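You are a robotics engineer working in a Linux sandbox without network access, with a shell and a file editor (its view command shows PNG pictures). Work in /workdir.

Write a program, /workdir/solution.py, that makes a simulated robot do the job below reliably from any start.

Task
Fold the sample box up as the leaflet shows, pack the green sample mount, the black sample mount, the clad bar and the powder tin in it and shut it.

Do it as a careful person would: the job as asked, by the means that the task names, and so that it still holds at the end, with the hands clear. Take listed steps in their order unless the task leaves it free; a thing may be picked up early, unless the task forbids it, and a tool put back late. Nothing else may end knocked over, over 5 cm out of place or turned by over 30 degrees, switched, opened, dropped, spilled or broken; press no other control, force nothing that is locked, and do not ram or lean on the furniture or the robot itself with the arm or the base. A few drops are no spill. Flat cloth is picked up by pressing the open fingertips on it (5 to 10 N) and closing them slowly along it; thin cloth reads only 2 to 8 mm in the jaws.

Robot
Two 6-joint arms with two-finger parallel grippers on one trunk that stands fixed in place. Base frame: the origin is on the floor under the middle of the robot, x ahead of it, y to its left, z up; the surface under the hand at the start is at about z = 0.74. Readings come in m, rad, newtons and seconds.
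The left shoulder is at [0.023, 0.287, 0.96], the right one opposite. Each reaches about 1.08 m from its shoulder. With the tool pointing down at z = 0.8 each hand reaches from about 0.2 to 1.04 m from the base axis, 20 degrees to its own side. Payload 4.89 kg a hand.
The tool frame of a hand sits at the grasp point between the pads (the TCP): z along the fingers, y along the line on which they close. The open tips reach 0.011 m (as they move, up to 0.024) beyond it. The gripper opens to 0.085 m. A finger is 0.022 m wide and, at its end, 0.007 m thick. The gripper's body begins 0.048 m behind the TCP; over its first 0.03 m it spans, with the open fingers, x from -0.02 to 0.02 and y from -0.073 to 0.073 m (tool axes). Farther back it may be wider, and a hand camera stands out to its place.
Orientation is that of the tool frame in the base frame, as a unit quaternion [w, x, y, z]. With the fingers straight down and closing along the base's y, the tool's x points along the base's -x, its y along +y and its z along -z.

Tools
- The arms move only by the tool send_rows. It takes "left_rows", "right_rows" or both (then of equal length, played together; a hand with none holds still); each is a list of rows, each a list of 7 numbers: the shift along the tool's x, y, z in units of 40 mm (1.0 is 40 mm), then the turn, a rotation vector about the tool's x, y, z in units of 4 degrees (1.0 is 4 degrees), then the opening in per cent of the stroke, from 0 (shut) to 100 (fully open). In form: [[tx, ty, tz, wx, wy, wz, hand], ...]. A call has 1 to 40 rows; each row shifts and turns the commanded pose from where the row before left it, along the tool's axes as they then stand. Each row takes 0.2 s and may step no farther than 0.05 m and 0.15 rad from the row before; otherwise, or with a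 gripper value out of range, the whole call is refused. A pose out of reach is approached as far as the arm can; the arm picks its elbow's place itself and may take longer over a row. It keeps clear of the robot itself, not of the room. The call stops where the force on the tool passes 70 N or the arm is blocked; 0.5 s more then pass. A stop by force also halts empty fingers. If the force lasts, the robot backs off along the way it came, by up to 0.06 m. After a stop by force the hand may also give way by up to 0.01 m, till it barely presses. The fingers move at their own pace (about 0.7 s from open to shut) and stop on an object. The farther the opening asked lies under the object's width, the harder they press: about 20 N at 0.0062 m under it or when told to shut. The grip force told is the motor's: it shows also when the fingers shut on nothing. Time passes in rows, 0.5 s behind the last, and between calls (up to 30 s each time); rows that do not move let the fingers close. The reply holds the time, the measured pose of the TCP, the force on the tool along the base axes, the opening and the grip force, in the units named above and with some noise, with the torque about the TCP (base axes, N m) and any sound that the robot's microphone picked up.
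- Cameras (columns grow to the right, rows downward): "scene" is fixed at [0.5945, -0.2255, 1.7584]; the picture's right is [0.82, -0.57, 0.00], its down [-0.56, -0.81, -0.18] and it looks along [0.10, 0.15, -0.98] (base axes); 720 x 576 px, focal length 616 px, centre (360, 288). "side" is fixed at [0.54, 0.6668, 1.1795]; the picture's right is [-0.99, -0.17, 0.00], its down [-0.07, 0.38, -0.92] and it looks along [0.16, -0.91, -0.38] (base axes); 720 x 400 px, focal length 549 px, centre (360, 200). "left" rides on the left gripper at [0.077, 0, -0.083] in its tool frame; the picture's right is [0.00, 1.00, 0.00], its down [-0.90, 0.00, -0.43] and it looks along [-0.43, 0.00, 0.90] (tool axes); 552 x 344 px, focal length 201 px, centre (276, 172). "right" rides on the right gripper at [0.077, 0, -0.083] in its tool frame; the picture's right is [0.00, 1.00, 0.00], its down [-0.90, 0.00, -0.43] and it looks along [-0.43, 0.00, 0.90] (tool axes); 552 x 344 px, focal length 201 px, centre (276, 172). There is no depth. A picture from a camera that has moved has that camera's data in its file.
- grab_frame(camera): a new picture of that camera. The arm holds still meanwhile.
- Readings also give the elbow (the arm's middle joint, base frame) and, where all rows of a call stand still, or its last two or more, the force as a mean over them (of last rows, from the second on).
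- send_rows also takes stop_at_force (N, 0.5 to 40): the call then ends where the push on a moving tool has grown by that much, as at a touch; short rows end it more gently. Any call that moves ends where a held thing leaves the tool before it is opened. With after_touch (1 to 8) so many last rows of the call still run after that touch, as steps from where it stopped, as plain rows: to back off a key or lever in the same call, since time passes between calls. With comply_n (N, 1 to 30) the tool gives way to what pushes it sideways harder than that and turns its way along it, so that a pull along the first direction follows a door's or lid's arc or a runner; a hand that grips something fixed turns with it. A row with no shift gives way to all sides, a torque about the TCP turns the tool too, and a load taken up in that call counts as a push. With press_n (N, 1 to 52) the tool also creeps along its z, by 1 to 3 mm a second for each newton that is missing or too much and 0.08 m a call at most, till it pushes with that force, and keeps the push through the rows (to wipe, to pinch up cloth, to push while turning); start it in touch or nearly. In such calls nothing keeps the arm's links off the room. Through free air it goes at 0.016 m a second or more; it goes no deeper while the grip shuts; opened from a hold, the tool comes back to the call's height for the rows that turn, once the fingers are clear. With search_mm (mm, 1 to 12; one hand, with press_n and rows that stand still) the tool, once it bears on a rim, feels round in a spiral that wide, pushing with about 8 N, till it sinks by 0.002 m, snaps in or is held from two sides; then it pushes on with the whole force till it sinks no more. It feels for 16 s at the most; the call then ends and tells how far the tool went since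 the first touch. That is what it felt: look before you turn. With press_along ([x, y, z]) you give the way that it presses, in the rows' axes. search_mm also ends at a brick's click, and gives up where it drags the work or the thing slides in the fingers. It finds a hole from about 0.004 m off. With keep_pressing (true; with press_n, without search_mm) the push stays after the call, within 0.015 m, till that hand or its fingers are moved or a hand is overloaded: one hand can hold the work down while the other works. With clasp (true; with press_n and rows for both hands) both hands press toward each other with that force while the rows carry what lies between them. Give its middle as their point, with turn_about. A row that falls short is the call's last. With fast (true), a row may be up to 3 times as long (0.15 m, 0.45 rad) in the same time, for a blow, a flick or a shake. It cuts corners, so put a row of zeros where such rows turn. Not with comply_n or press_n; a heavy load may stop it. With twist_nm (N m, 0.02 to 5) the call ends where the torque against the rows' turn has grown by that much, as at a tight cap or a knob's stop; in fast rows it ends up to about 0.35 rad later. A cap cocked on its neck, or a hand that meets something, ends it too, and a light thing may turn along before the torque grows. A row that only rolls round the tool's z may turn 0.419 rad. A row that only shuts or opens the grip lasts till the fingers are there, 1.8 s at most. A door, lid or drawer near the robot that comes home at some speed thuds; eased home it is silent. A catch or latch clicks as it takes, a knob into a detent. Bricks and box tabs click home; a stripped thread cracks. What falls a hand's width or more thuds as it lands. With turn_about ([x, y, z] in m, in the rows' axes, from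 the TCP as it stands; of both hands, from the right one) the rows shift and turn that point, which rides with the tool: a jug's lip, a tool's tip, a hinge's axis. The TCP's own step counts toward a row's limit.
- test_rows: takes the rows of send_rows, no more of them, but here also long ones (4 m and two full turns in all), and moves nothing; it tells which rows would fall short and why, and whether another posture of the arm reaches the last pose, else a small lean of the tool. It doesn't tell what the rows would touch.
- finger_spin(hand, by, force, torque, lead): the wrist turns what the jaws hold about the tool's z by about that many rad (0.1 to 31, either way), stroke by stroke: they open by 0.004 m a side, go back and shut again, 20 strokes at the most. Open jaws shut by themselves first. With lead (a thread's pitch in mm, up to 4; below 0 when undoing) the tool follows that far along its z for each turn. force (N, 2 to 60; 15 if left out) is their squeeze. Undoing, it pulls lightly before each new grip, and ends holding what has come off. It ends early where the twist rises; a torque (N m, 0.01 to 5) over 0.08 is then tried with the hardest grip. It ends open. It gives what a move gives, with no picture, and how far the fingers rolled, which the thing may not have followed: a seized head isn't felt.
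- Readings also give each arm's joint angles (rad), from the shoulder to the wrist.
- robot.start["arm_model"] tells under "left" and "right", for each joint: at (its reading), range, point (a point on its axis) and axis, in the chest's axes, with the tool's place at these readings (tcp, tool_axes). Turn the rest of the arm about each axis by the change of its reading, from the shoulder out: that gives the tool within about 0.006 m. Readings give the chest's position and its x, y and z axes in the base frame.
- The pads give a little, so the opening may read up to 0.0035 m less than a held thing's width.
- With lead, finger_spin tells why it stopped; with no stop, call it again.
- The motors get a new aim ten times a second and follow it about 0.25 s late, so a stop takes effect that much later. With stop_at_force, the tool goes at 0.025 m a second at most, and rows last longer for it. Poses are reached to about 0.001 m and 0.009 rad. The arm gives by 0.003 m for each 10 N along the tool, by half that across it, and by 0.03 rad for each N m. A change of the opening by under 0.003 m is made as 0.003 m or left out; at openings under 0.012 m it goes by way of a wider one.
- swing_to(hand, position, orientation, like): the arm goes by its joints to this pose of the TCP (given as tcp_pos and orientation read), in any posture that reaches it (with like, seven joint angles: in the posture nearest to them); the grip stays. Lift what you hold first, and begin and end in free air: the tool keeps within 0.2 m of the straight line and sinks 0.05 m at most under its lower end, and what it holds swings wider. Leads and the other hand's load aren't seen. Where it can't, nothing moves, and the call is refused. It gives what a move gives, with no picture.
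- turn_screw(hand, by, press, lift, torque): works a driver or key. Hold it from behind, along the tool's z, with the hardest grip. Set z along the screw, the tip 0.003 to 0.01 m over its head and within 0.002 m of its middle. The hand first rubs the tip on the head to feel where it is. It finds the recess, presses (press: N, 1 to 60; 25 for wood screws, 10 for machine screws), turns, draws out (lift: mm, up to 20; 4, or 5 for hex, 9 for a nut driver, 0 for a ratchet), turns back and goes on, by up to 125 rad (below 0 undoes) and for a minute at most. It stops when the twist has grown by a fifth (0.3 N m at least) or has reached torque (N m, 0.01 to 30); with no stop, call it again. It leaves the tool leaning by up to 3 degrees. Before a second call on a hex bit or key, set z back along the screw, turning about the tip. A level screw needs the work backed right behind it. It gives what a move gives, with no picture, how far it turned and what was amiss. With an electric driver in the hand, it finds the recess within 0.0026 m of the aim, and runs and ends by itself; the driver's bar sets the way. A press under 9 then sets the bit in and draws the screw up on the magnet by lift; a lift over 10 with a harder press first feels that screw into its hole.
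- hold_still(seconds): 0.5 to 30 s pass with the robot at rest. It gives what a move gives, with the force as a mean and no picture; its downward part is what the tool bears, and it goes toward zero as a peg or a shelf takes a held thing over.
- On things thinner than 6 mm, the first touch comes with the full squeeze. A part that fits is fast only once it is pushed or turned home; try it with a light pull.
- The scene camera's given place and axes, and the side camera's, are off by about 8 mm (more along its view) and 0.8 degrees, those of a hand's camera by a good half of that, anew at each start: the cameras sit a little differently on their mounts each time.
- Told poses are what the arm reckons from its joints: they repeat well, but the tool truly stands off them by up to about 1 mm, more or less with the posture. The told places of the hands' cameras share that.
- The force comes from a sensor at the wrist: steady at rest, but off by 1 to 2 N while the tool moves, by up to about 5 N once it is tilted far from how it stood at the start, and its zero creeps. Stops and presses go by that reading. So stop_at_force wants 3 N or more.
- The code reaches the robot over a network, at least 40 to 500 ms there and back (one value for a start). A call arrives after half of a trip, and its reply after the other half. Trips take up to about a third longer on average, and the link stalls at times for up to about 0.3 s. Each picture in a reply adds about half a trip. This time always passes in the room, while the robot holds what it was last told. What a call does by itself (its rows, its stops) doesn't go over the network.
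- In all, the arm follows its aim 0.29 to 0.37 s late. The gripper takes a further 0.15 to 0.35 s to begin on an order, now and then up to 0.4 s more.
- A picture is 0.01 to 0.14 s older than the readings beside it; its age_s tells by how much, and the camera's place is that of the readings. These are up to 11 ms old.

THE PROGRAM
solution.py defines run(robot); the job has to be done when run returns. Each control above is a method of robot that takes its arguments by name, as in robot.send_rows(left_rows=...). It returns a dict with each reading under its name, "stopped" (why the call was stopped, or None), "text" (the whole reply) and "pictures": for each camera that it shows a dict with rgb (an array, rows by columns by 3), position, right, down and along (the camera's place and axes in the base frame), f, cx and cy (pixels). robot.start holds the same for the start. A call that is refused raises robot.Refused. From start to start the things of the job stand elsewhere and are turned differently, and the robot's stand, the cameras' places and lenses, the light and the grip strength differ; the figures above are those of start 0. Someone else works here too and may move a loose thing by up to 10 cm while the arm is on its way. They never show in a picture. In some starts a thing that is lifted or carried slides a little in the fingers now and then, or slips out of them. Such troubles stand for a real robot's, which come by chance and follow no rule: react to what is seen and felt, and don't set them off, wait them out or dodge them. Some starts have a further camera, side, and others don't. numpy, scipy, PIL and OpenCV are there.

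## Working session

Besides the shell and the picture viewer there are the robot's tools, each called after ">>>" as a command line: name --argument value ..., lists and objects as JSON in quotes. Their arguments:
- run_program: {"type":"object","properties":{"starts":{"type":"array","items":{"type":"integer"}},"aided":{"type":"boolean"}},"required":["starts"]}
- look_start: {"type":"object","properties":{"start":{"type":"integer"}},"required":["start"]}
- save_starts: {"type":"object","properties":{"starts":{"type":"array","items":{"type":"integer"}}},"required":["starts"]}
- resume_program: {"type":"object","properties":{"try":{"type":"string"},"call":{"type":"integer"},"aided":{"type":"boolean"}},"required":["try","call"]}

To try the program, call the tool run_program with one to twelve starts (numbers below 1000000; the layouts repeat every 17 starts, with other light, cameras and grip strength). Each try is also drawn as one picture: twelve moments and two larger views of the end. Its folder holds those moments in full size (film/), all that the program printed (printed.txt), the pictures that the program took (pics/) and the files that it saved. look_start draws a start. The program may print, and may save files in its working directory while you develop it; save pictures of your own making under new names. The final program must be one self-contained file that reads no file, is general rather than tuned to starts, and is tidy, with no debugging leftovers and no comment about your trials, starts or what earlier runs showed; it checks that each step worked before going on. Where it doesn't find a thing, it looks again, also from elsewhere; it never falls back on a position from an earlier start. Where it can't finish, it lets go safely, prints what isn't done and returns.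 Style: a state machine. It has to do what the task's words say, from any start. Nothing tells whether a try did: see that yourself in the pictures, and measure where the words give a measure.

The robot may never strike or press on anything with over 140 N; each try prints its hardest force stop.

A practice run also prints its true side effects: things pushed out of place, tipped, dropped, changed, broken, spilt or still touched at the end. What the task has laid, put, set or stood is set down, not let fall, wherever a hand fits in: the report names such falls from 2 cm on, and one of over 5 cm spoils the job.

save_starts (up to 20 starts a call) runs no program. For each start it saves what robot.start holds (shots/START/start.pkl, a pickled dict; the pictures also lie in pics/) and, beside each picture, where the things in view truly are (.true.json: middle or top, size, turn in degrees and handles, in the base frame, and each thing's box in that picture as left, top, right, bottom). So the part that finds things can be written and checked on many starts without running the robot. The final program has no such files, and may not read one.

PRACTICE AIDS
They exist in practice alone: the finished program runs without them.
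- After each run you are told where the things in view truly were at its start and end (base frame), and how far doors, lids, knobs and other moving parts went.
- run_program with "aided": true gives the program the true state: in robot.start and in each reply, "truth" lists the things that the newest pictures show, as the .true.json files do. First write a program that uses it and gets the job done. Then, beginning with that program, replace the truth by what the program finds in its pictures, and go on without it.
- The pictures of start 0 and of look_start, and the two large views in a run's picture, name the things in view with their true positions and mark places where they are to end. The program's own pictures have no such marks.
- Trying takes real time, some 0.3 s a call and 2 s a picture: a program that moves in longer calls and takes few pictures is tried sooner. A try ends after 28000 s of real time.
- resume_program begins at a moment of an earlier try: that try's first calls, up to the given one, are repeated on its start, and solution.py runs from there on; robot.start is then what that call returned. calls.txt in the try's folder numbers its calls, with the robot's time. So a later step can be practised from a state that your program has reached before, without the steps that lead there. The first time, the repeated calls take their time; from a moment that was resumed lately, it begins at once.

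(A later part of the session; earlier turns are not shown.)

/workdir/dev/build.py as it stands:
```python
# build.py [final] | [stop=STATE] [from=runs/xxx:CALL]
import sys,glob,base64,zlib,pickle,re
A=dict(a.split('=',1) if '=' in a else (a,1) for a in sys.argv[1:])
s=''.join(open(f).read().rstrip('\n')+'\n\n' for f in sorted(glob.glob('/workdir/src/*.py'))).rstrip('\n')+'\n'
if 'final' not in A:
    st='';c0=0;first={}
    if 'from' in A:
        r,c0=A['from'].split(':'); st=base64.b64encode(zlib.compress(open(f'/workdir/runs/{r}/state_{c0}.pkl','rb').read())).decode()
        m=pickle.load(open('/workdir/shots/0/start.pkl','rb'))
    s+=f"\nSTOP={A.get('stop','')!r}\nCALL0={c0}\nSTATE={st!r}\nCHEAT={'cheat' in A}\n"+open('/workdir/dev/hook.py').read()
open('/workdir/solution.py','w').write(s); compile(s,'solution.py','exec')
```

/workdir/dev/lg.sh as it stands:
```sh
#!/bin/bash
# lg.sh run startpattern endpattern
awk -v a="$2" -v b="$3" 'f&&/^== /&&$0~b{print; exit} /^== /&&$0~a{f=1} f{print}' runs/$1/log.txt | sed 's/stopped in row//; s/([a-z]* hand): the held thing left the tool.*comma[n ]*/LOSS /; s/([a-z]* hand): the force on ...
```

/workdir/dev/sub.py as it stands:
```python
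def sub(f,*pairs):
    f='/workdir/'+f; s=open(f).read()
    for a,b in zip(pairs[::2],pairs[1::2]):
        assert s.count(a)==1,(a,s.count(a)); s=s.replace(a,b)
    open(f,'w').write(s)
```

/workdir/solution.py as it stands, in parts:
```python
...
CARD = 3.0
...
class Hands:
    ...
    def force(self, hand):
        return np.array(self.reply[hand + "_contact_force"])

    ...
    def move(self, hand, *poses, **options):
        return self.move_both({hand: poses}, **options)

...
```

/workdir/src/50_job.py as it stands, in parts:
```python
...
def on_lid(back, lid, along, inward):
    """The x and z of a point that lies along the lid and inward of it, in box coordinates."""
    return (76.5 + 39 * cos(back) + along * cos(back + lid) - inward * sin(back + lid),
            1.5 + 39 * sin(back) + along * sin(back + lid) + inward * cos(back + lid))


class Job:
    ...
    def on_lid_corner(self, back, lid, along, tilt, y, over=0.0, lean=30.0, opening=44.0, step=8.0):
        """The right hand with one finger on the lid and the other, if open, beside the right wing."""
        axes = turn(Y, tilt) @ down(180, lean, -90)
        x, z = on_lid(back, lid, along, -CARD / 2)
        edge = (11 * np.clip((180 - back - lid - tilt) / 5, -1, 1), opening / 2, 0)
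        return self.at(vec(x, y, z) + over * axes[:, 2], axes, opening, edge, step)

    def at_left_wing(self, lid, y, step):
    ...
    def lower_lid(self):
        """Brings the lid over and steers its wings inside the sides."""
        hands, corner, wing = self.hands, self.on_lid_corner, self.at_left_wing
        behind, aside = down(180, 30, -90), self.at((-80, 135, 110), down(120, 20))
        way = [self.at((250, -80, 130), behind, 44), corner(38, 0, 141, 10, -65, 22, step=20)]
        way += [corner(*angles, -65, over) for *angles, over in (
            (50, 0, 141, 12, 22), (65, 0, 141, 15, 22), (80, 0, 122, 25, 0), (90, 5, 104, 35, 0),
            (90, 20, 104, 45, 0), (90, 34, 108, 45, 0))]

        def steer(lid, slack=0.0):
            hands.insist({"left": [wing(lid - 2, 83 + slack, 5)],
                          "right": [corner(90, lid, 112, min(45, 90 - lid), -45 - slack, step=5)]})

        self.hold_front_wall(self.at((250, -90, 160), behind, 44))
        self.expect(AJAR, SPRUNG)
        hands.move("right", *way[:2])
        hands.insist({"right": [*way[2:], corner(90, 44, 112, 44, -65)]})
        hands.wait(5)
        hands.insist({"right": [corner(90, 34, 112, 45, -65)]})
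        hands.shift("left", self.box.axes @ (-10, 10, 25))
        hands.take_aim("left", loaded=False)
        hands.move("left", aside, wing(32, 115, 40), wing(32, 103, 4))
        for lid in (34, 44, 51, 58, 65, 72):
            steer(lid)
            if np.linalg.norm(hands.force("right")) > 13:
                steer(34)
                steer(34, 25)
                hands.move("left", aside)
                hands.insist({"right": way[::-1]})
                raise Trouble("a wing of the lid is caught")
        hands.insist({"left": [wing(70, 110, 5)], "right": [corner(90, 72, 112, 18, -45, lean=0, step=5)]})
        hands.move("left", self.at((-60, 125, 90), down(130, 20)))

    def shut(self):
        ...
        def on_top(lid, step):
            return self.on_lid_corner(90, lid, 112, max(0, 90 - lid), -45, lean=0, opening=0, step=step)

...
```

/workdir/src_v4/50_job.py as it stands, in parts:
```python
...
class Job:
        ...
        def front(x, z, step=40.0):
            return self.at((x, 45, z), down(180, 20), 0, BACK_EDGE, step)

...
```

```bash
cd /workdir; dev/lg.sh 053_start9 "next ..shut" "None" | cut -c1-175
```

```text
== after #456 next ('shut',) box [ 596.4 -144.9    2.8] cpu 0 true rfe:90 rs:90 iw:
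#457 985s  |l [-238.2 558.1 236.5] e[1.1 0.6 0.7] F[0 0 0] o0.0 |r [-296.9 -200.  241.2] e[-0.3 0.9 5.4] F[-1 1 -2] o0.0 rfe:90 rs:90 iw:88 wt:91 fw:89 bw:34 rbe:90 ls:89
#458 986s  |r [-296.7 -201.4 235.9] e[0.1 -0.7 0.1] F[-1 1 -1] o0.0 
   look#459 match 0.79 doubt 0.18 moved [ 0.4 -0.4] 0.0 miss [-1.2 -1.3] -0.2 bw 40/34 l 30/30
   items#459 scene green [ 571.1 -112.6    2.8] miss 0.6 powde [ 575.9 -178.9    2.8] miss 0.9 black [ 625.1 -109.9    2.8] miss 1.3 clad  [ 630.4 -177.7   92.8] miss 1.3
#460 991s  |l [39.6 199.2 206.1] e[-0.2 -0.6 0.1] F[0 0 0] o0.0 |r [20.3 -200.7 205.3] e[0.3 -1. -0.7] F[-1 0 -1] o0.0 l:25
   look#463 match 0.75 doubt 0.12 moved [-0.5  0.2] -0.1 miss [-1.7 -1.1] -0.2 bw 45/34 l 24/25
#464 998s  |l [-82.8 58.3 48.8] e[-1.5 0.3 0.6] F[0 0 -2] o0.0 |r [250. -90.8 159.1] e[0.1 -0.8 -0.9] F[-1 1 0] o44.1 bw:46
#465 1000s pkp |l [-82.6 58.1 38.1] e[-1.6  0.1 -10.3] F[-1 3 13] o0.0 
#466 1001s  |l F[-1  3 13] |r [224.3 -73.5 79.1] e[-0.6 -0.5 -0.6] F[-1 1 0] o44.1 
#467 1009s  |l F[-2  3 15] |r [-5. -84.9 110.5] e[-0.3 -1. -0.7] F[0 0 0] o44.1 fw:91 l:44
#468 1014s wait |l [-81.8 57.6 37.8] e[-0.2 0.3 4.7] F[-1 3 14] o0.0 |r [-5.2 -85. 110.9] e[-0.4 -1. -0.3] F[0 0 0] o44.1 
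#469 1016s  |l F[-2  3 14] |r [14.7 -84.4 118.1] e[-0.3 -0.3 -0.6] F[-1 1 1] o44.1 l:40
#470 1017s  |l [-92.6 68.3 55.2] e[-0.7 0.9 -2.7] F[0 0 -2] o0.0 fw:89
#471 1022s  |l [-4.2 112.5 120.6] e[0.4 -0.5 0.3] F[0 1 4] o0.0 bw:86
#472 1023s  |l [-3.5 94.1 120.2] e[1.  1.1 -0.1] F[1 5 5] o0.0 |r [14.7 -65.8 118.1] e[-0.4 -1.6 -0.6] F[-2 -3 1] o44.5 lw:106 rw:94
#473 1025s  |l [-16.2 93.5 105.6] e[1.3 0.4 0.5] F[0 4 5] o0.0 |r [-6.1 -65.5 111.9] e[0.3 -1.3 -0.8] F[1 -3 0] o44.5 bw:91 rw:96
#474 1026s  |l [-23.9 93.5 93.5] e[1. 0.5 0.2] F[-1 4 4] o0.0 |r [-16.6 -65.1 102.9] e[-0.1 -1. -0.8] F[0 -2 0] o44.5 l:47
#475 1028s  |l [-30.2 93.5 80.4] e[0.5 0.5 -0.2] F[0 3 3] o0.0 |r [-24. -65.  91.3] e[-0.5 -1. -0.7] F[0 -1 2] o44.8 lw:108 l:54
#476 1029s  |l [-35.  93.8 67.5] e[-0.1 0.8 0.1] F[0 3 3] o0.0 |r [-29.4 -64.9 79.4] e[-0.4 -0.8 0.1] F[-1 -1 4] o44.8 rw:94 l:61
#477 1031s  |l [-37.1 93.7 53.6] e[0.5 0.6 -0. ] F[-2 3 2] o0.0 |r [-33.4 -64.9 66.4] e[-0.4 -0.8 0.2] F[0 -2 3] o44.8 l:69
#478 1033s  |l [-37.1 120.2 53.7] e[0.3 0.2 0.1] F[-1 0 2] o0.0 |r [-30.3 -67.6 75.9] e[-0.8 -0.6 -0.7] F[0 1 0] o44.1 lw:87 rw:87
#479 1035s  |l [-59.8 125.5 90.1] e[0.3 0.5 0.1] F[0 0 0] o0.0 
#480 1037s  |l [-105.9  45.2  47.2] e[-0.4 0.2 0. ] F[0 0 -2] o0.0 |r [-30.1 -45.8 75.2] e[-0.6 -0.8 -1.4] F[-1 1 0] o0.0 
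#481 1040s  |l [-75.2 45.5 46.2] e[-0.7 0.5 -1. ] F[-1 -1 -2] o0.0 lf:102
#482 1042s  |r [-34. -45.9 62. ] e[-0.4 -1.  0.5] F[2 1 2] o0.0 l:78 lf:113
#483 1044s  |l [-100.6  45.9  51.3] e[-0.2 0.9 -0.9] F[0 0 -2] o0.0 lf:100
#484 1046s s |r [-42.4 -45.9 36.6] e[-0.3 -1.  0.4] F[1 1 2] o0.0 l:92
#485 1054s wait |l [-100.7  45.8  51.4] e[-0.2 0.8 -0.8] F[0 0 -2] o0.0 |r [-42.5 -45.9 36.5] e[-0.4 -1.  0.3] F[0 1 2] o0.0 
#486 1055s  |r [-43.2 -45.8 46.7] e[-1. -0.9 -1.5] F[-1 1 -1] o0.0 
#487 1058s  |l [39.9 199.8 112.4] e[0.3 0. -1.2] F[0 0 -1] o0.0 |r [20.2 -200.4 112.2] e[0. -0.7 -1.4] F[-1 1 -1] o0.0 
   look#490 match 0.84 doubt 0.09 moved [-8.1  0.4] -3.8 miss [-1.8 -0.7] -0.1 bw 89/91 l 94/92 fl 69/None lw 78/87 rw 93/87
== after #490 next None box [ 588.2 -144.7   -1.1] cpu 9 true rfe:90 rs:89 iw:88 wt
```

```bash
cd /workdir && for r in 051_start0 051_start3 051_start4 051_start10 050_start25; do echo $r; dev/lg.sh $r "next ..shut" "None" | grep -A12 "\[-60\|\[-105" | grep "look#\|lf:" | cut -c1-150; done; grep -h "look#" runs/04[2358]*/log.txt | grep " l [89][0-9]/" | cut -c1-90 | head -30
```

```text
051_start0
#435 1005s  |l [-74.6 45.7 45.9] e[-0.2 0.7 -1.3] F[-2 -2 1] o0.0 lf:102
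#436 1007s  |r [-32.9 -45.9 60.9] e[0.5 -0.9 -0.5] F[0 1 3] o0.0 l:79 lf:111
#437 1009s  |l [-100.5  46.3  51. ] e[-0.2 1.2 -1.3] F[0 -1 1] o0.0 lf:99
   look#444 match 0.76 doubt 0.10 moved [-2.9 -0.3] -1.3 miss [0.  0.1] -0.4 bw 90/91 l 92/92 fl 60/None lw 90/87 rw 75/87
051_start3
#495 1075s  |r [-32. -45.5 62.1] e[1.7 -0.4 0.6] F[0 0 2] o0.0 l:78 lf:110
#496 1076s  |l [-101.2  45.8  52.3] e[-0.8 0.7 0.1] F[0 0 0] o0.0 lf:101
   look#503 match 0.75 doubt 0.09 moved [-3.5  0.9] -1.5 miss [-0.2 -0.4] 0.4 bw 91/35 l 92/92 fl 60/None lw 85/87 rw 90/87
051_start4
#521 1131s  |l [-74.6 45.7 45.9] e[-0.3 0.8 -1.3] F[-1 0 0] o0.0 lf:100
#522 1133s  |r [-33.4 -45.3 61.9] e[0.3 -0.4 0.4] F[0 -2 3] o0.0 lf:109 l:78
#523 1134s  |l [-100.8  45.3  52. ] e[-0.5 0.3 -0.3] F[0 -1 -1] o0.0 lf:96
   look#530 match 0.73 doubt 0.11 moved [-2.7  0.5] -1.3 miss [-0.3 -1.1] -0.0 bw 91/35 l 91/92 fl 57/None lw 90/87 rw 75/87
== after #530 next None box [ 512.7 -146.1    1. ] cpu 98 true lw:87 lf:96 l:92 lbe
051_start10
#460 1100s  |r [-32.5 -45.2 62. ] e[1.1 -0.2 0.5] F[0 -1 2] o0.0 l:78 lf:108
#461 1102s  |l [-100.6  46.  51.1] e[-0.2 1. -1.1] F[-1 2 0] o0.0 lf:96
   look#468 match 0.76 doubt 0.07 moved [-3.8  0.7] -1.3 miss [-1.  -0.9] -0.3 bw 90/38 l 92/92 fl 65/None lw 77/87 rw 75/87
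050_start25
#502 1149s  |r [-32.5 -45.2 62.5] e[0.9 -0.1 1.1] F[1 -1 1] o0.0 l:78 lf:111
#503 1150s  |l [-101.1  45.3  51.3] e[-0.8 0.3 -0.9] F[3 0 -1] o0.0 lf:102
   look#510 match 0.77 doubt 0.07 moved [-3.5  0.8] -1.4 miss [-0.  -0.4] -0.4 bw 90/91 l 93/92 fl 95/None lw 76/87 rw 85/87
   look#453 match 0.81 doubt 0.12 moved [-2.7  0.4] -1.1 miss [-0.1  0.8] -0.2 bw 91/91 l 
   look#412 match 0.70 doubt 0.10 moved [-3.4  0.4] -1.3 miss [ 0.4 -0.8] 0.6 bw 91/91 l 9
   look#437 match 0.59 doubt 0.33 moved [-3.7  1.3] -0.5 miss [1.6 0.1] 1.0 bw 93/45 l 89/
   look#443 match 0.46 doubt 0.15 moved [-0.1 -0.1] 0.0 miss [1.4 0.6] 0.9 bw 93/45 l 94/9
   look#443 match 0.48 doubt 0.15 moved [-0.2 -0.1] -0.0 miss [1.3 0.6] 0.9 bw 92/45 l 94/
   look#451 match 0.64 doubt 0.11 moved [-0.2 -0.8] -0.0 miss [ 1.3 -0.1] 0.9 bw 92/45 l 9
   look#599 match 0.61 doubt 0.11 moved [ 0.2 -0.6] -0.0 miss [1.4 0. ] 0.8 bw 92/90 l 90/
   look#623 match 0.63 doubt 0.12 moved [ 0.1 -0.2] 0.0 miss [ 1.5 -0.2] 0.8 bw 95/90 l 88
   look#448 match 0.78 doubt 0.08 moved [-3.8  1.5] -1.5 miss [-0.8 -0.1] -0.2 bw 90/91 l 
   look#535 match 0.69 doubt 0.19 moved [-1.9  1.1] -1.4 miss [ 1.3 -0.5] 0.2 bw 94/45 l 8
   look#542 match 0.68 doubt 0.22 moved [0.  0.1] -0.3 miss [ 1.3 -0.3] 0.2 bw 94/45 l 89/
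   look#566 match 0.68 doubt 0.21 moved [ 0.1 -0.1] -0.0 miss [ 1.4 -0.5] 0.1 bw 94/45 l 8
   look#573 match 0.68 doubt 0.23 moved [-0.1 -0.1] -0.2 miss [ 1.3 -0.6] 0.2 bw 94/45 l 8
   look#597 match 0.68 doubt 0.22 moved [ 0.2 -0.2] -0.1 miss [ 1.4 -0.8] 0.1 bw 94/45 l 8
   look#603 match 0.68 doubt 0.21 moved [-0.2  0. ] -0.2 miss [ 1.2 -0.6] 0.1 bw 94/45 l 8
   look#627 match 0.70 doubt 0.24 moved [-0.1 -0.4] 0.1 miss [ 1.2 -0.9] 0.2 bw 94/45 l 88
   look#463 match 0.86 doubt 0.07 moved [-4.   1.5] -1.0 miss [-1.5  0.1] -0.0 bw 89/91 l 
   look#448 match 0.87 doubt 0.07 moved [-3.6  2.3] -1.2 miss [ 0.4 -0.2] -0.2 bw 90/91 l 
   look#389 match 0.71 doubt 0.10 moved [-5.2  6.6] -0.7 miss [-1.1  0.4] 0.4 bw 91/91 l 9
   look#415 match 0.77 doubt 0.07 moved [-3.7  0.5] -0.9 miss [-0.9  0.2] 0.1 bw 90/45 l 9
   look#393 match 0.71 doubt 0.16 moved [-3.9  0.6] -1.5 miss [-0.8  0.7] -0.2 bw 89/45 l 
   look#437 match 0.78 doubt 0.09 moved [-3.2  2.7] -0.9 miss [0.6 0.2] -0.3 bw 92/44 l 91
   look#452 match 0.75 doubt 0.07 moved [-4.1  1.7] -1.2 miss [-0.8  0.7] 0.1 bw 90/91 l 9
   look#517 match 0.64 doubt 0.11 moved [-3.   2.5] -0.7 miss [0.8 0.8] 0.1 bw 92/44 l 90/
   look#395 match 0.71 doubt 0.07 moved [-3.3  0.9] -1.5 miss [ 0.  -0.3] 0.1 bw 90/45 l 9
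   look#557 match 0.81 doubt 0.08 moved [-3.4  2.5] -1.2 miss [0.7 0.8] -0.4 bw 91/91 l 92
   look#445 match 0.71 doubt 0.09 moved [-4.1  1.7] -0.7 miss [-0.  -0.5] 0.2 bw 90/91 l 9
   look#466 match 0.83 doubt 0.08 moved [ 0.  -0.3] -0.1 miss [-1.  -0.3] 0.3 bw 90/91 l 9
```

```bash
cd /workdir && python3 - <<'E'
exec(open('dev/sub.py').read())
sub('src/50_job.py',
'''        x, z = on_lid(back, lid, along, -CARD / 2)
        edge = (11 * np.clip((180 - back - lid - tilt) / 5, -1, 1), opening / 2, 0)
''','''        edge = (11 * np.clip((180 - back - lid - tilt) / 5, -1, 1), opening / 2, 0)
        x, z = on_lid(back, lid, along + edge[0], -CARD / 2)
''',
"corner(38, 0, 141, 10, -65, 22, step=20)","corner(38, 0, 130, 10, -65, 22, step=20)",
'''            (50, 0, 141, 12, 22), (65, 0, 141, 15, 22), (80, 0, 122, 25, 0), (90, 5, 104, 35, 0),
            (90, 20, 104, 45, 0), (90, 34, 108, 45, 0))]''','''            (50, 0, 130, 12, 22), (65, 0, 130, 15, 22), (80, 0, 112, 25, 0), (90, 5, 96, 35, 0),
            (90, 20, 96, 45, 0), (90, 34, 102, 45, 0))]''',
"corner(90, lid, 112, min(45","corner(90, lid, 110, min(45",
"corner(90, 44, 112, 44, -65)","corner(90, 44, 110, 45, -65)",
"corner(90, 34, 112, 45, -65)","corner(90, 34, 110, 45, -65)",
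"corner(90, 72, 112, 18,","corner(90, 72, 110, 18,",
"self.on_lid_corner(90, lid, 112, max","self.on_lid_corner(90, lid, 110, max")
sub('dev/build.py',"open('/workdir/solution.py','w').write(s)","""if 'patch' in A: exec(open('/workdir/dev/'+A['patch']).read())
open('/workdir/solution.py','w').write(s)""")
E
cat > dev/p_caught.py <<'E'
a='if np.linalg.norm(hands.force("right")) > 13:'; assert a in s
s=s.replace(a,'if np.linalg.norm(hands.force("right")) > 13 or lid == 51 and self.visits["shut",] == 1:')
a='hands.move("left", front(-64, 51, 3))'; assert a in s
s=s.replace(a,'hands.move("left", front(-64 if self.visits["shut",] > 2 else -95, 51, 3))')
E
python3 dev/build.py from=052_start9:434 patch=p_caught.py
```

```text
(no output)
```

>>> resume_program --try "052_start9" --call 434 --aided true

```text
start 9: the program ran to its end; ended at 1153 s after 89 calls; force stops 0; side effects: none; picture: runs/054_start9/film.png
truly, at the start (base frame, m): sample box middle [0.664, -0.183, 0.741], turned -120.0 degrees; green sample mount middle [0.681, 0.133, 0.75], turned 155.0 degrees; sample box inside top [0.665, -0.184, 0.743], turned -120.0 degrees; black sample mount middle [0.72, 0.017, 0.75], turned 121.0 degrees; clad bar middle [0.635, -0.487, 0.749], turned 34.0 degrees; powder tin middle [0.598, -0.376, 0.752], turned 55.0 degrees; outer cone middle [0.73, 0.315, 0.876], turned -90.0 degrees; union nut middle [0.73, 0.315, 0.839], turned -90.0 degrees; scrap tray middle [0.81, 0.16, 0.752], turned -90.0 degrees; sample box left front ear middle [0.634, -0.039, 0.741], turned to 0.0 degrees (shut 90.0, open 0.0); sample box left side middle [0.719, -0.087, 0.741], turned to 0.0 degrees (shut 90.0, open 0.0); sample box right back ear middle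 [0.692, -0.327, 0.741], turned to 0.0 degrees (shut 90.0, open 0.0); sample box right side middle [0.609, -0.28, 0.741], turned to 0.0 degrees (shut 90.0, open 0.0); sample box inner wall middle [0.54, -0.113, 0.741], turned to 0.0 degrees (shut 90.0, open 0.0); sample box right lid wing middle [0.778, -0.365, 0.741], turned to 0.0 degrees (shut 90.0, open 0.0); sample box wall top middle [0.56, -0.124, 0.741], turned to 0.0 degrees (shut 90.0, open 0.0)
truly, at the end (base frame, m): sample box middle [0.596, -0.144, 0.741], turned -88.0 degrees; green sample mount middle [0.57, -0.112, 0.753], turned 157.0 degrees; sample box inside top [0.598, -0.144, 0.743], turned -88.0 degrees; black sample mount middle [0.624, -0.109, 0.753], turned 124.0 degrees; clad bar middle [0.628, -0.18, 0.752], turned 92.0 degrees; powder tin middle [0.575, -0.178, 0.755], turned 58.0 degrees; sample box wall top middle [0.523, -0.147, 0.78], turned to 90.8 degrees (shut 90.0, open 0.0); sample box front wall middle [0.519, -0.147, 0.761], turned to 89.2 degrees (shut 90.0, open 0.0); sample box inner wall middle [0.526, -0.147, 0.761], turned to 88.1 degrees (shut 90.0, open 0.0); sample box lid flap middle [0.533, -0.147, 0.758], turned to 98.9 degrees (shut 90.0, open 0.0); sample box right side middle [0.6, -0.236, 0.761], turned to 89.4 degrees (shut 90.0, open 0.0); sample box right lid wing middle [0.603, -0.232, 0.762], turned to 87.1 degrees (shut 90.0, open 0.0); sample box lid middle [0.601, -0.144, 0.777], turned to 92.2 degrees (shut 90.0, open 0.0); outer cone middle [0.73, 0.315, 0.876], turned -90.0 degrees; union nut middle [0.73, 0.315, 0.839], turned -90.0 degrees
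truly, parts that move: sample box left front ear turns from 90 (shut) to 0 (open) degrees: 0 at the start, 0 to 0 on the way, 0 at the end; sample box left side turns from 90 (shut) to 0 (open) degrees: 0 at the start, 0 to 89.3 on the way, 89.3 at the end; sample box right back ear turns from 90 (shut) to 0 (open) degrees: 0 at the start, 0 to 90.3 on the way, 90.2 at the end; sample box right side turns from 90 (shut) to 0 (open) degrees: 0 at the start, 0 to 89.5 on the way, 89.4 at the end; sample box inner wall turns from 90 (shut) to 0 (open) degrees: 0 at the start, 0 to 88.1 on the way, 88.1 at the end; sample box right lid wing turns from 90 (shut) to 0 (open) degrees: 0 at the start, 0 to 104.9 on the way, 87.1 at the end; sample box wall top turns from 90 (shut) to 0 (open) degrees: 0 at the start, 0 to 91.1 on the way, 90.8 at the end; sample box left lid wing turns from 90 (shut) to 0 (open) degrees: 66.4 at the start, 66.4 to 108.3 on the way, 87.1 at the end
shut: a wing of the lid is caught
The box is folded, packed and shut.
```

```bash
cd /workdir; dev/lg.sh 054_start9 "next ..sque" "None" | cut -c1-175
```

```text
== after #435 next ('squeeze_flap',) box [ 596.6 -144.6    2.8] cpu 0 true rfe:90 r
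#436 932s  |l [41.1 200.1 210.1] e[1.4 0.4 0.3] F[0 0 0] o0.0 |r [20.3 -199.3 210.1] e[0.1 0.5 0.3] F[-1 1 -1] o0.0 rfe:90 rs:90 iw:88 wt:91 fw:89 bw:34 rbe:90 ls:89 lfe:
   look#439 match 0.76 doubt 0.12 moved [-0.4 -0.1] -0.1 miss [-1.8 -0.7] -0.3 bw 37/34
#440 939s  |l [-79.4 57.9 48.8] e[1.9 -0.1 0.5] F[0 0 -2] o0.0 |r [164.2 -40.4 195.4] e[0.4 -0.4 -1.7] F[-1 1 -1] o84.4 
#441 941s pkp |l [-79.  57.8 39.1] e[2. -0.3 -9.3] F[-2 3 13] o0.0 
#442 950s  |l F[-2  3 14] |r [1.2 -39.4 143.3] e[0.6 0.6 -0.2] F[0 1 0] o84.7 fw:91 l:36
#443 951s  |l F[-2  3 14] |r [7.8 -39.2 140.4] e[0.1 0.9 0.3] F[-1 0 0] o68.8 
#444 953s  |l F[-2  3 14] |r [9.6 -39.7 133.8] e[-0.1 0.3 -0.1] F[-1 1 0] o60.0 lf:76
#445 954s  |l F[-2  3 14] |r [14.8 -39.8 130.4] e[0.8 0.2 1.3] F[0 1 2] o51.3 l:32 lf:94
#446 956s  |l F[-2  3 14] |r [20.5 -39.7 127.8] e[0.9 0.4 2.3] F[1 1 3] o40.7 l:29 lf:115
#447 958s  |l F[-2  3 14] |r [25.7 -40.1 123.7] e[-0.1 0.  0.4] F[-1 -1 1] o25.1 l:35 lf:146
#448 960s  |l F[-2  3 14] |r [32. -40. 124.2] e[-0.8 0.2 0.6] F[-1 0 1] o11.8 lf:168
#449 967s wait |l [-78.5 57.4 38.8] e[-0.8 0.4 4.8] F[-2 3 14] o0.0 |r [32. -40. 124.2] e[-0.7 0.2 0.6] F[-1 -1 1] o11.8 
#450 970s  |l F[-2  2 14] |r [5. -39.5 135.8] e[0. 0.5 0.5] F[0 1 0] o69.9 l:38 lf:99
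#451 976s  |l F[-2  2 14] |r [137.7 -39.9 216.2] e[0.8 0.2 -0.5] F[-2 1 0] o84.4 l:25
#452 980s  |l [40.5 200.4 208. ] e[1.3 0.6 -3.8] F[0 0 -1] o0.0 |r [21.2 -199.3 211.7] e[0.8 0.5 -0.1] F[-1 1 0] o0.0 
#453 981s  |l [39.2 199.4 211.6] e[-0.2 -0.2 -0.2] F[0 0 0] o0.0 
   look#456 match 0.76 doubt 0.13 moved [0.1 0. ] 0.1 miss [-1.7 -0.7] -0.2 bw 45/34 l 23/25 fl 100/None
== after #456 next ('shut',) box [ 596.3 -144.7    2.8] cpu 7 true rfe:90 rs:90 iw:
#457 990s  |l [-241.3 555.4 234.8] e[-1.9 -1.6 -1. ] F[0 0 -1] o0.0 |r [-295.5 -200.4 236.6] e[1.1 0.7 0.8] F[-1 1 0] o0.0 fw:89
#458 991s  |l [-239.4 557.7 235.7] e[0.  0.6 -0.1] F[0 0 0] o0.0 
   look#459 match 0.74 doubt 0.19 moved [ 0.5 -0.3] 0.0 miss [-1.2 -1. ] -0.2 bw 44/34
   items#459 scene green [ 571.1 -112.2    2.8] miss 0.3 powde [ 575.9 -178.6    2.8] miss 1.9 black [ 625.1 -109.6    2.8] miss 1.1 clad  [ 630.4 -177.4   92.8] miss 1.7
#460 996s  |l [39. 199.8 208.3] e[-0.9 0.1 0.6] F[0 0 0] o0.0 |r [21.7 -199.3 207.5] e[1.7 0.5 -0.2] F[-1 1 -1] o0.0 
   look#463 match 0.76 doubt 0.13 moved [-0.3  0.2] -0.1 miss [-1.5 -0.8] -0.2 bw 45/34
#464 1001s  |l [-82.7 58.  49.9] e[-1.4 0.  1.7] F[0 -1 -2] o0.0 |r [251.6 -89.6 159.1] e[1.6 0.4 -0.9] F[-1 1 0] o43.7 bw:44
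#465 1003s pkp |l [-81.8 57.8 38.2] e[-0.8 -0.2 -10.1] F[-2 2 13] o0.0 
#466 1005s  |l F[-2  2 15] |r [225.3 -72.7 78.9] e[0.5 0.4 -0.7] F[0 1 0] o43.7 
#467 1012s  |l F[-2  2 15] |r [-5.1 -83.9 112.8] e[1.3 0.1 -0.1] F[1 1 0] o43.7 l:43
#468 1018s wait |l [-82.3 57.6 38. ] e[-1.6 0.1 4.8] F[-2 2 14] o0.0 |r [-5.3 -83.9 112.9] e[1.2 0.1 0. ] F[0 0 1] o43.7 
#469 1020s  |l F[-2  1 15] |r [11. -83.4 126.5] e[0.8 0.6 0.4] F[0 1 1] o43.7 l:38
#470 1021s  |l [-92.3 68.  54.8] e[-1.4 0.6 -3.4] F[0 -1 -2] o0.0 
#471 1025s  |l [-4.2 112.8 120.7] e[0.3 -0.3 0.4] F[0 1 4] o0.0 bw:86
#472 1027s  |l [-3.8 94.2 120.8] e[0.7 1.1 0.6] F[1 5 4] o0.0 |r [11. -64.6 126. ] e[0.8 -0.5 -0.1] F[-2 -4 3] o44.1 lw:105 rw:98
#473 1029s  |l [-17.3 93.5 105.6] e[0.2 0.4 0.5] F[-1 4 5] o0.0 |r [-5.2 -64.4 112.8] e[1.3 -0.3 -0.1] F[1 -2 1] o44.1 bw:89 lw:107 l:44
#474 1030s  |l [-24.6 93.4 93.8] e[0.2 0.4 0.6] F[-1 4 4] o0.0 |r [-13.8 -64. 102.3] e[1.2 0.1 -0. ] F[-1 -2 1] o44.1 rw:100 l:50
#475 1032s  |l [-4.4 93.9 120.3] e[0.1 0.8 0. ] F[-1 4 4] o0.0 |r [11.7 -64.3 125.7] e[1.6 -0.2 -0.5] F[0 -2 0] o44.8 bw:87 l:37
#476 1034s  |l [-4.1 118.3 120.8] e[0.4 0.2 0.5] F[0 1 4] o0.0 |r [11.4 -88.4 126. ] e[1.4 0.7 -0.2] F[0 1 1] o43.7 lw:73 rw:72
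#477 1036s  |l [-79.7 135.4 110.5] e[0.3 0.4 0.5] F[0 0 0] o0.0 
#478 1044s  |r [251. -79.8 128.9] e[1.1 0.2 -1. ] F[-1 1 0] o43.7 l:26
!! shut: a wing of the lid is caught
#479 1045s  |l [-79.9 135.2 110.5] e[-0.2 0.  0.1] F[0 0 0] o0.0 
#480 1047s  |r [251.1 -80.9 131.3] e[-0.1 0.2 -0.1] F[-1 1 0] o57.8 
#481 1048s  |r [251. -80.9 131.3] e[-0.2 0.2 -0.1] F[-1 1 0] o57.8 
#482 1052s  |l [-239.7 556.9 235.6] e[-0. -0.1 -0.2] F[0 0 0] o0.0 |r [-297.6 -199.7 234. ] e[-1.  1.4 -1.8] F[-1 1 -1] o0.0 
#484 1060s  |l [40.4 199.6 212.5] e[0.4 -0. -0.6] F[0 0 -1] o0.0 |r [19.2 -199.4 212.1] e[-0.7 0.3 -1. ] F[-1 1 -1] o0.0 
   look#487 match 0.76 doubt 0.14 moved [-0.4  0. ] 0.0 miss [-1.4 -1. ] -0.1 bw 48/86 l 25/26 fl 98/None lw 72/73 rw 73/72
   items#487 scene green [ 569.9 -113.3    2.9] miss 1.1 powde [ 574.8 -179.6    2.9] miss 1.4 black [ 623.8 -110.5    2.9] miss 1.3 clad  [ 629.3 -178.3   92.9] miss 1.8
== after #487 next ('shut',) box [ 595.6 -146.     2.9] cpu 19 true rfe:90 rs:89 iw
#488 1069s  |l [-237.8 558.5 234.6] e[-0.2 -0.2 -1.2] F[1 0 0] o0.0 |r [-297. -198.1 234.5] e[-0.9 1. -1.3] F[-1 1 -1] o0.0 
   look#489 match 0.75 doubt 0.19 moved [0.4 0. ] 0.0 miss [-1. -1.] -0.1 bw 48/86 l 26/26
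   items#489 scene green [ 570.3 -113.3    2.9] miss 0.8 powde [ 575.2 -179.6    2.9] miss 1.0 black [ 624.2 -110.5    2.9] miss 0.9 clad  [ 629.7 -178.3   92.9] miss 1.7
#490 1074s  |l [40.2 199.5 211.8] e[0.1 -0.1 -0.3] F[0 0 0] o0.0 |r [18.7 -199.1 210.3] e[-1.1 0.6 -1.8] F[-1 1 -1] o0.0 
   look#493 match 0.76 doubt 0.12 moved [-0.5 -0.1] -0.0 miss [-1.5 -1.1] -0.1 bw 47/86 l 26/26
#494 1080s  |l [-81.6 57.4 48. ] e[-0.2 -0.6 -0.3] F[0 -1 -2] o0.0 |r [249.1 -89.6 159.1] e[-0.8 0.4 -1. ] F[-1 0 0] o44.5 bw:49
#495 1083s pkp |l [-80.8 57.3 38.6] e[0.3 -0.6 -9.8] F[-2 2 13] o0.0 
#496 1084s  |l F[-2  2 13] |r [223.7 -72.6 79.8] e[-1.2 0.5 0.1] F[0 1 0] o44.5 
#497 1092s  |l F[-2  2 14] |r [-7.8 -83.5 111.9] e[-1.3 0.5 -1.1] F[0 1 0] o44.5 l:44
#498 1097s wait |l [-81.2 57.2 38.5] e[-1.6 0.3 5. ] F[-2 2 15] o0.0 |r [-7.9 -83.5 112. ] e[-1.4 0.5 -1. ] F[0 1 1] o44.5 
#499 1099s  |l F[-2  2 14] |r [8.9 -83.2 124.9] e[-1.2 0.8 -1.3] F[0 0 1] o44.5 l:39
#500 1100s  |l [-91.1 67.5 55.3] e[-1.2 0.6 -3.1] F[0 0 -2] o0.0 
#501 1104s  |l [-4.8 112.5 120.8] e[-0.2 -0.5 0.5] F[1 1 4] o0.0 bw:87
#502 1106s  |l [-3.9 94.2 121.6] e[0.7 1.1 1.3] F[0 6 5] o0.0 |r [9.2 -64.5 125. ] e[-1. -0.4 -1.2] F[0 -4 1] o44.8 lw:108 rw:97
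#503 1108s  |l [-17.6 93.7 106.2] e[-0.1 0.6 1.1] F[0 4 5] o0.0 |r [-7.6 -64.1 111.7] e[-1.1 0. -1.3] F[1 -2 1] o44.8 bw:91 l:44
#504 1109s  |l [-24.9 93.8 93.9] e[0. 0.7 0.6] F[0 4 4] o0.0 |r [-15.8 -64.1 101.6] e[-1.  0. -0.8] F[0 -1 0] o45.2 lw:106 l:50
#505 1110s  |l [-30.5 94.  80.9] e[0.1 0.9 0.3] F[0 3 3] o0.0 |r [-22.9 -64.  90. ] e[-1.2 0.2 -0.9] F[1 -1 1] o45.2 rw:99 l:57
#506 1113s  |l [-35.  93.8 68.5] e[-0.1 0.7 1.2] F[-1 3 2] o0.0 |r [-28.3 -63.2 77.3] e[-1.1 0.8 -1.3] F[1 -1 0] o44.8 lw:104 rw:105 l:64
#507 1115s  |l [-37.8 94.2 54.6] e[-0.4 1.2 1.1] F[1 3 2] o0.0 |r [-32. -63.2 65.1] e[-1.  0.8 -0.5] F[0 -1 2] o44.8 lw:101 l:71
#508 1117s  |l [-37.4 120.7 54.2] e[0. 0.7 0.6] F[0 0 2] o0.0 |r [-29.1 -65.5 74.8] e[-1.5 1.4 -1.1] F[-1 2 1] o43.7 lw:87 rw:87
#509 1119s  |l [-60.1 125.7 90.7] e[-0.  0.7 0.7] F[0 0 -1] o0.0 
#510 1122s  |l [-106.  45.2  47.3] e[-0.6 0.2 0.1] F[0 0 -2] o0.0 |r [-29. -44.  74.6] e[-1.4 0.9 -1.2] F[0 1 0] o0.0 
#511 1123s  |l [-105.9  45.2  47.4] e[-0.5 0.2 0.2] F[0 0 -1] o0.0 
#512 1125s  |r [-33. -43.9 60. ] e[-1.6 1.1 -1. ] F[0 1 1] o0.0 l:80
#513 1126s  |l [-100.8  46.3  52.2] e[-0.4 1.3 0. ] F[0 0 -2] o0.0 
#514 1128s s |r [-34.8 -43.8 36.6] e[-1.5 1.2 -0. ] F[-1 2 2] o0.0 l:92
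#515 1136s wait |l [-100.9  46.3  52.2] e[-0.5 1.3 0. ] F[0 0 -2] o0.0 |r [-34.8 -43.8 36.5] e[-1.5 1.2 -0.1] F[-1 2 2] o0.0 
#516 1137s  |r [-35. -44.  46.2] e[-1.6 1. -2.4] F[-1 2 0] o0.0  3 LOSS 
#517 1140s  |l [40.5 200.3 113.4] e[0.3 0.5 -0.2] F[0 0 0] o0.0 |r [19.4 -199.4 113.9] e[-0.5 0.3 0.3] F[-1 1 0] o0.0 
   look#520 match 0.84 doubt 0.09 moved [-1.1  1.6] -0.3 miss [-1.7 -0.5] 0.6 bw 89/91 l 94/92 fl 69/None lw 88/87 rw 88/87
== after #520 next None box [ 594.3 -144.5    2.6] cpu 28 true rfe:90 rs:89 iw:88 w
```

```bash
cd /workdir && cat > dev/p_ajar.py <<'E'
a='and self.visits["squeeze_flap",] < 3'; assert a in s
s=s.replace(a,'and False')
a='hands.move("left", front(-64, 51, 3))'; assert a in s
s=s.replace(a,'hands.move("left", front(-64 if self.visits["shut",] > 1 else -95, 51, 3))')
E
python3 dev/build.py from=052_start9:434 patch=p_ajar.py
```

```text
(no output)
```

>>> resume_program --try "052_start9" --call 434 --aided true

```text
start 9: the program ran to its end; ended at 1134 s after 92 calls; force stops 0; side effects: none; picture: runs/055_start9/film.png
truly, at the start (base frame, m): sample box middle [0.664, -0.183, 0.741], turned -120.0 degrees; green sample mount middle [0.681, 0.133, 0.75], turned 155.0 degrees; sample box inside top [0.665, -0.184, 0.743], turned -120.0 degrees; black sample mount middle [0.72, 0.017, 0.75], turned 121.0 degrees; clad bar middle [0.635, -0.487, 0.749], turned 34.0 degrees; powder tin middle [0.598, -0.376, 0.752], turned 55.0 degrees; outer cone middle [0.73, 0.315, 0.876], turned -90.0 degrees; union nut middle [0.73, 0.315, 0.839], turned -90.0 degrees; scrap tray middle [0.81, 0.16, 0.752], turned -90.0 degrees; sample box left front ear middle [0.634, -0.039, 0.741], turned to 0.0 degrees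 (shut 90.0, open 0.0); sample box left side middle [0.719, -0.087, 0.741], turned to 0.0 degrees (shut 90.0, open 0.0); sample box right back ear middle [0.692, -0.327, 0.741], turned to 0.0 degrees (shut 90.0, open 0.0); sample box right side middle [0.609, -0.28, 0.741], turned to 0.0 degrees (shut 90.0, open 0.0); sample box inner wall middle [0.54, -0.113, 0.741], turned to 0.0 degrees (shut 90.0, open 0.0); sample box right lid wing middle [0.778, -0.365, 0.741], turned to 0.0 degrees (shut 90.0, open 0.0); sample box wall top middle [0.56, -0.124, 0.741], turned to 0.0 degrees (shut 90.0, open 0.0)
truly, at the end (base frame, m): sample box middle [0.615, -0.151, 0.741], turned -96.0 degrees; green sample mount middle [0.594, -0.115, 0.753], turned 149.0 degrees; sample box inside top [0.617, -0.151, 0.743], turned -96.0 degrees; black sample mount middle [0.648, -0.121, 0.753], turned 115.0 degrees; powder tin middle [0.589, -0.181, 0.755], turned 49.0 degrees; sample box lid flap middle [0.558, -0.145, 0.856], turned to -6.6 degrees (shut 90.0, open 0.0); sample box wall top middle [0.542, -0.143, 0.78], turned to 91.0 degrees (shut 90.0, open 0.0); sample box front wall middle [0.539, -0.142, 0.761], turned to 89.2 degrees (shut 90.0, open 0.0); sample box right side middle [0.605, -0.242, 0.761], turned to 89.4 degrees (shut 90.0, open 0.0); sample box inner wall middle [0.546, -0.143, 0.761], turned to 88.0 degrees (shut 90.0, open 0.0); sample box lid middle [0.633, -0.153, 0.814], turned to 69.4 degrees (shut 90.0, open 0.0); outer cone middle [0.73, 0.315, 0.876], turned -90.0 degrees; union nut middle [0.73, 0.315, 0.839], turned -90.0 degrees
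truly, parts that move: sample box left front ear turns from 90 (shut) to 0 (open) degrees: 0 at the start, 0 to 0 on the way, 0 at the end; sample box left side turns from 90 (shut) to 0 (open) degrees: 0 at the start, 0 to 89.2 on the way, 89.1 at the end; sample box right back ear turns from 90 (shut) to 0 (open) degrees: 0 at the start, 0 to 90.3 on the way, 89 at the end; sample box right side turns from 90 (shut) to 0 (open) degrees: 0 at the start, 0 to 89.5 on the way, 89.4 at the end; sample box inner wall turns from 90 (shut) to 0 (open) degrees: 0 at the start, 0 to 88 on the way, 88 at the end; sample box right lid wing turns from 90 (shut) to 0 (open) degrees: 0 at the start, 0 to 98.3 on the way, 86.5 at the end; sample box wall top turns from 90 (shut) to 0 (open) degrees: 0 at the start, 0 to 91.1 on the way, 91 at the end; sample box front wall turns from 90 (shut) to 0 (open) degrees: 89.2 at the start, 89.2 to 90.2 on the way, 89.2 at the end
Gave up at 'shut'. Not done: shutting the box.
```

```bash
cd /workdir; dev/lg.sh 055_start9 "next ..shut" "None" | tail -n +22 | cut -c1-175
```

```text
#457 979s  |l [-60.8 126.5 90.6] e[-0.8 1.5 0.6] F[-1 0 -1] o0.0 
#458 981s  |l [-106.2  45.7  47.8] e[-0.8 0.7 0.6] F[0 0 -2] o0.0 |r [-27.5 -44.3 75.1] e[0.3 0.7 -0.8] F[-1 1 0] o0.0 l:72
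#459 982s  |l [-106.2  45.9  47.8] e[-0.8 0.8 0.6] F[0 0 -2] o0.0 
#460 984s  |r [-31.6 -44.8 60.4] e[-0.1 0.2 -0.7] F[-1 1 0] o0.0 l:79
#461 985s  |l [-100.7  46.2  52.3] e[-0.3 1.2 0.1] F[0 -1 -2] o0.0 
#462 988s s |r [-32.7 -44.4 44.1] e[0.7 0.6 7.5] F[-2 1 3] o0.0  8 (right hand): the force on the tool changed by as muc l:88 lf:4
#463 989s wait |l [-100.6  46.2  52.3] e[-0.3 1.2 0.1] F[0 -1 -2] o0.0 |r [-33.3 -44.6 44.7] e[-1.  0.1 1.8] F[1 1 3] o0.0 lf:8
#464 990s  |r [-33.5 -44.5 55.1] e[-1.1 0.2 0.2] F[-1 1 0] o0.0 l:86 lf:23
#465 993s  |l [38.2 202.3 113.4] e[-1.3 2.6 -0.2] F[0 0 0] o0.0 |r [20.1 -199.5 113.1] e[-0.2 0.3 -0.5] F[-2 2 -1] o0.0 bw:83 l:72
#466 994s  |l [39.5 199.3 113.5] e[-0.1 -0.5 -0.1] F[0 0 0] o0.0 
   look#469 match 0.76 doubt 0.08 moved [-1.4  2. ] -0.2 miss [-2.   0.2] 0.5 bw 82/83 l 74/72 fl 12/None lw 86/86 rw 90/87
== after #469 next ('shut',) box [ 595.  -142.8    2.5] cpu 8 true rfe:90 rs:89 iw:
#470 1004s  |l [-240.1 553.  236.8] e[1.2 -0.7 1. ] F[0 0 0] o0.0 |r [-294.7 -205.8 237.1] e[-0.4 -1.  1.3] F[-1 1 -1] o0.0 
   look#471 match 0.86 doubt 0.46 moved [ 0.2 -0.2] -0.2 miss [-1.8 -0. ] 0.2 bw 82/83 l 74/72
   items#471 scene green [ 569.9 -110.     2.2] miss 1.0 powde [ 574.  -176.4    2.2] miss 2.1 black [ 623.8 -107.9    2.2] miss 1.2 clad  [ 628.5 -175.7   92.2] miss 2.3
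#472 1009s  |l [37.8 199. 145.7] e[0.1 -0.9 0.3] F[0 0 0] o0.0 |r [21.4 -199.9 145.8] e[-0.6 -0.  0.4] F[-2 1 -1] o0.0 
   look#475 match 0.72 doubt 0.11 moved [-0.4  0.2] 0.1 miss [-2.2  0.2] 0.4 bw 81/83 l 74/72
#476 1015s  |l [-120.3  44.2  87.4] e[0.2 -0.8 1.2] F[0 0 -2] o0.0 |r [-13.9 -44.8 106.2] e[-1.1 0.2 1.3] F[-1 0 0] o0.0 
#477 1017s  |l [-105.6  44.2  48.3] e[-0.1 -0.8 1.1] F[0 0 -2] o0.0 |r [-28.4 -44.9 77.4] e[-0.7 0.1 1.5] F[-1 1 1] o0.0 bw:86 l:76
#478 1020s  |l [-75.5 45.4 46.3] e[-1.  0.4 -0.9] F[-4 1 -2] o0.0 bw:84 l:78 lf:26
#479 1022s  |r [-32.1 -45.6 63.2] e[-0.3 -0.5 2.1] F[1 1 2] o0.0 bw:86 l:84 lf:-17
#480 1024s  |l [-100.4  44.9  52.4] e[0. -0.1 0.2] F[0 -1 -2] o0.0 lf:6
#481 1026s s |r [-34.4 -45.1 42.7] e[-0.8 -0.1 6.1] F[-3 -1 12] o0.0 bw:90 l:90 lf:-10
#482 1027s wait |l [-100.6  44.9  52.5] e[-0.2 -0.1 0.3] F[0 -1 -2] o0.0 |r [-34.2 -45.2 42.6] e[-0.6 -0.2 6. ] F[-2 -1 12] o0.0 
#483 1029s  |r [-34.2 -45.1 49.4] e[-0.6 -0.2 0.8] F[-1 2 -1] o0.0 bw:88 lf:6
#484 1032s  |l [38.5 199.1 113.3] e[0.3 -0.7 -0.3] F[0 0 0] o0.0 |r [21.1 -200.1 114. ] e[-0.5 -0.1 0.4] F[-1 2 -1] o0.0 bw:84 l:74
   look#487 match 0.76 doubt 0.12 moved [ 9.  -5.1] -4.9 miss [-1.2  0.2] 0.5 bw 83/84 l 75/74 fl 51/None lw 78/86 rw 83/87
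== after #487 next ('shut',) box [ 603.8 -147.8   -2.5] cpu 31 true rfe:90 rs:89 iw
#488 1054s  |l [-297.2 535.1 236.7] e[0.3 -0.2 0.9] F[0 0 0] o0.0 |r [-283.9 -225.2 238. ] e[0.3 -0.3 2.2] F[-1 1 -1] o0.0 
   look#489 match 0.91 doubt 0.20 moved [-1.7 -0. ] -0.2 miss [-2.9  0.1] 0.3 bw 79/84 l 79/74
   items#489 scene green [ 579.7 -112.8   -2.7] miss 2.6 powde [ 578.  -179.3   -2.7] miss 4.0 black [ 633.7 -115.3   -2.7] miss 11.3 clad  [ 632.4 -183.4   87.3] miss 6.
#490 1060s  |l [20.5 199.3 133. ] e[0.1 -0.4 -0.1] F[0 0 0] o0.0 |r [38.8 -199.6 133.4] e[-0.6 0.3 0.3] F[-1 1 -1] o0.0 
   look#493 match 0.75 doubt 0.12 moved [1.5 0.1] 0.2 miss [-1.4  0.2] 0.5 bw 83/84 l 75/74
#494 1066s  |l [-121.  45.  86.7] e[-0.6 0.  0.5] F[0 0 -2] o0.0 |r [-14. -44.6 105.9] e[-1.2 0.4 1. ] F[-1 0 0] o0.0 
#495 1069s  |l [-106.  45.2  47.9] e[-0.6 0.2 0.7] F[0 0 -2] o0.0 |r [-28.9 -44.9 76.7] e[-1.1 0.2 0.8] F[-1 1 2] o0.0 l:77
#496 1072s  |l [-76.3 45.1 46.4] e[-1.9 0.1 -0.8] F[-4 1 -2] o0.0 
#497 1074s  |r [-32.5 -44.5 63. ] e[-0.9 0.4 1.9] F[0 1 2] o0.0 bw:86 l:84 lf:-27
#498 1075s  |l [-101.  45.3  51.5] e[-0.6 0.3 -0.7] F[1 0 -2] o0.0 lf:-4
#499 1078s s |r [-34.4 -45.1 42.4] e[-0.9 -0.1 5.8] F[-3 0 12] o0.0 bw:89 l:90 lf:-18
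#500 1079s wait |l [-101.3  45.3  51.8] e[-0.9 0.3 -0.4] F[0 0 -2] o0.0 |r [-34. -45.  42.3] e[-0.6 -0.1 5.7] F[-2 0 11] o0.0 
#501 1080s  |r [-34.5 -44.7 49.1] e[-1.  0.2 0.5] F[-1 1 0] o0.0 bw:87 lf:-4
#502 1083s  |l [20.5 199.9 113.4] e[-0.5 0.1 -0.2] F[0 0 0] o0.0 |r [38.4 -199.5 114.3] e[-0.4 0.3 0.7] F[-1 2 -1] o0.0 bw:83 l:71
   look#505 match 0.79 doubt 0.09 moved [ 6.6 -2.2] -2.5 miss [-1.9  0. ] -0.1 bw 82/83 l 72/71 fl 25/None lw 84/86 rw 87/87
== after #505 next ('shut',) box [ 610.1 -150.    -5.1] cpu 42 true rfe:90 rs:89 iw
#506 1092s  |l [-327.3 523.2 236.5] e[0.4 0. 0.7] F[1 0 -1] o0.0 |r [-280.9 -235.8 237.4] e[-0.4 -0.1 1.6] F[-1 1 0] o0.0 
   look#507 match 0.85 doubt 0.19 moved [-0.1 -0.4] -0.3 miss [-1.9 -0.3] -0.4 bw 81/83 l 74/71
   items#507 scene green [ 589.4 -114.2   -5.4] miss 1.0 powde [ 584.6 -180.6   -5.4] miss 2.5 black [ 643.1 -119.3   -5.4] miss 21.4 clad  [ 638.7 -187.2   84.6] miss 13
#508 1098s  |l [10.5 198.7 140.4] e[-0.6 -0.4 -0.8] F[0 1 0] o0.0 |r [47.8 -198.3 141.4] e[-0.8 0.8 0.2] F[-2 1 0] o0.0 
   look#511 match 0.75 doubt 0.10 moved [-0.1  0.6] 0.3 miss [-2.   0.3] -0.1 bw 82/83 l 72/71
#512 1104s  |l [-121.4  45.4  86.4] e[-1.  0.4 0.2] F[0 0 -2] o0.0 |r [-14.3 -44.2 105.4] e[-1.5 0.8 0.5] F[0 1 0] o0.0 
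#513 1106s  |l [-107.1  45.5  47.1] e[-1.7 0.5 -0.1] F[0 0 -2] o0.0 |r [-28.8 -44.1 76.7] e[-1.1 0.9 0.8] F[-1 1 0] o0.0 bw:85 l:77
#514 1109s  |l [-77.  45.9 46.4] e[-2.6 0.9 -0.8] F[-4 1 -1] o0.0 
#515 1111s  |r [-33. -44.  62.4] e[-1.3 1.  1.3] F[1 1 2] o0.0 l:84 lf:-35
#516 1113s  |l [-101.8  45.7  51.3] e[-1.4 0.7 -0.9] F[0 0 -2] o0.0 lf:-7
#517 1115s s |r [-34.6 -44.8 42. ] e[-1.2 0.2 5.4] F[-2 0 11] o0.0 bw:89 l:91 lf:-22
#518 1116s wait |l [-101.9  45.7  51.5] e[-1.5 0.7 -0.7] F[0 0 -2] o0.0 |r [-34.3 -44.8 41.8] e[-0.9 0.2 5.2] F[-2 1 11] o0.0 
#519 1118s  |r [-35. -44.1 49.2] e[-1.6 0.8 0.6] F[-1 1 0] o0.0 bw:86 lf:-7
#520 1120s  |l [11. 199.3 113. ] e[-1.2 0.1 -0.6] F[0 0 0] o0.0 |r [46.6 -199.1 114.1] e[-1.  0.2 0.5] F[-1 1 0] o0.0 bw:82 l:69
   look#523 match 0.77 doubt 0.09 moved [ 3.4 -1.3] -1.2 miss [-1.6 -0. ] -0.3 bw 81/82 l 71/69 fl 95/None lw 87/86 rw 87/86
== after #523 next ('shut',) box [ 613.4 -151.    -6.3] cpu 53 true rfe:90 rs:89 iw
#524 1128s  |l [3.1 200.4 112.9] e[-0.  0.1 -0.1] F[0 0 0] o0.0 
#525 1129s  |r [47.4 -196.9 114.2] e[-0.2 0.2 -0.2] F[-2 1 -1] o0.0 
#526 1134s  |l [-343.6 515.4 235.6] e[-1.1 -1. -0.2] F[1 0 0] o0.0 |r [-278.3 -242.1 234.7] e[0.2 -1. -1.1] F[-1 1 -1] o0.0 
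!! Gave up at 'shut'. Not done: shutting the box.
```

```bash
cd /workdir && cp -r src src_v5 && python3 dev/build.py
```

```text
(no output)
```

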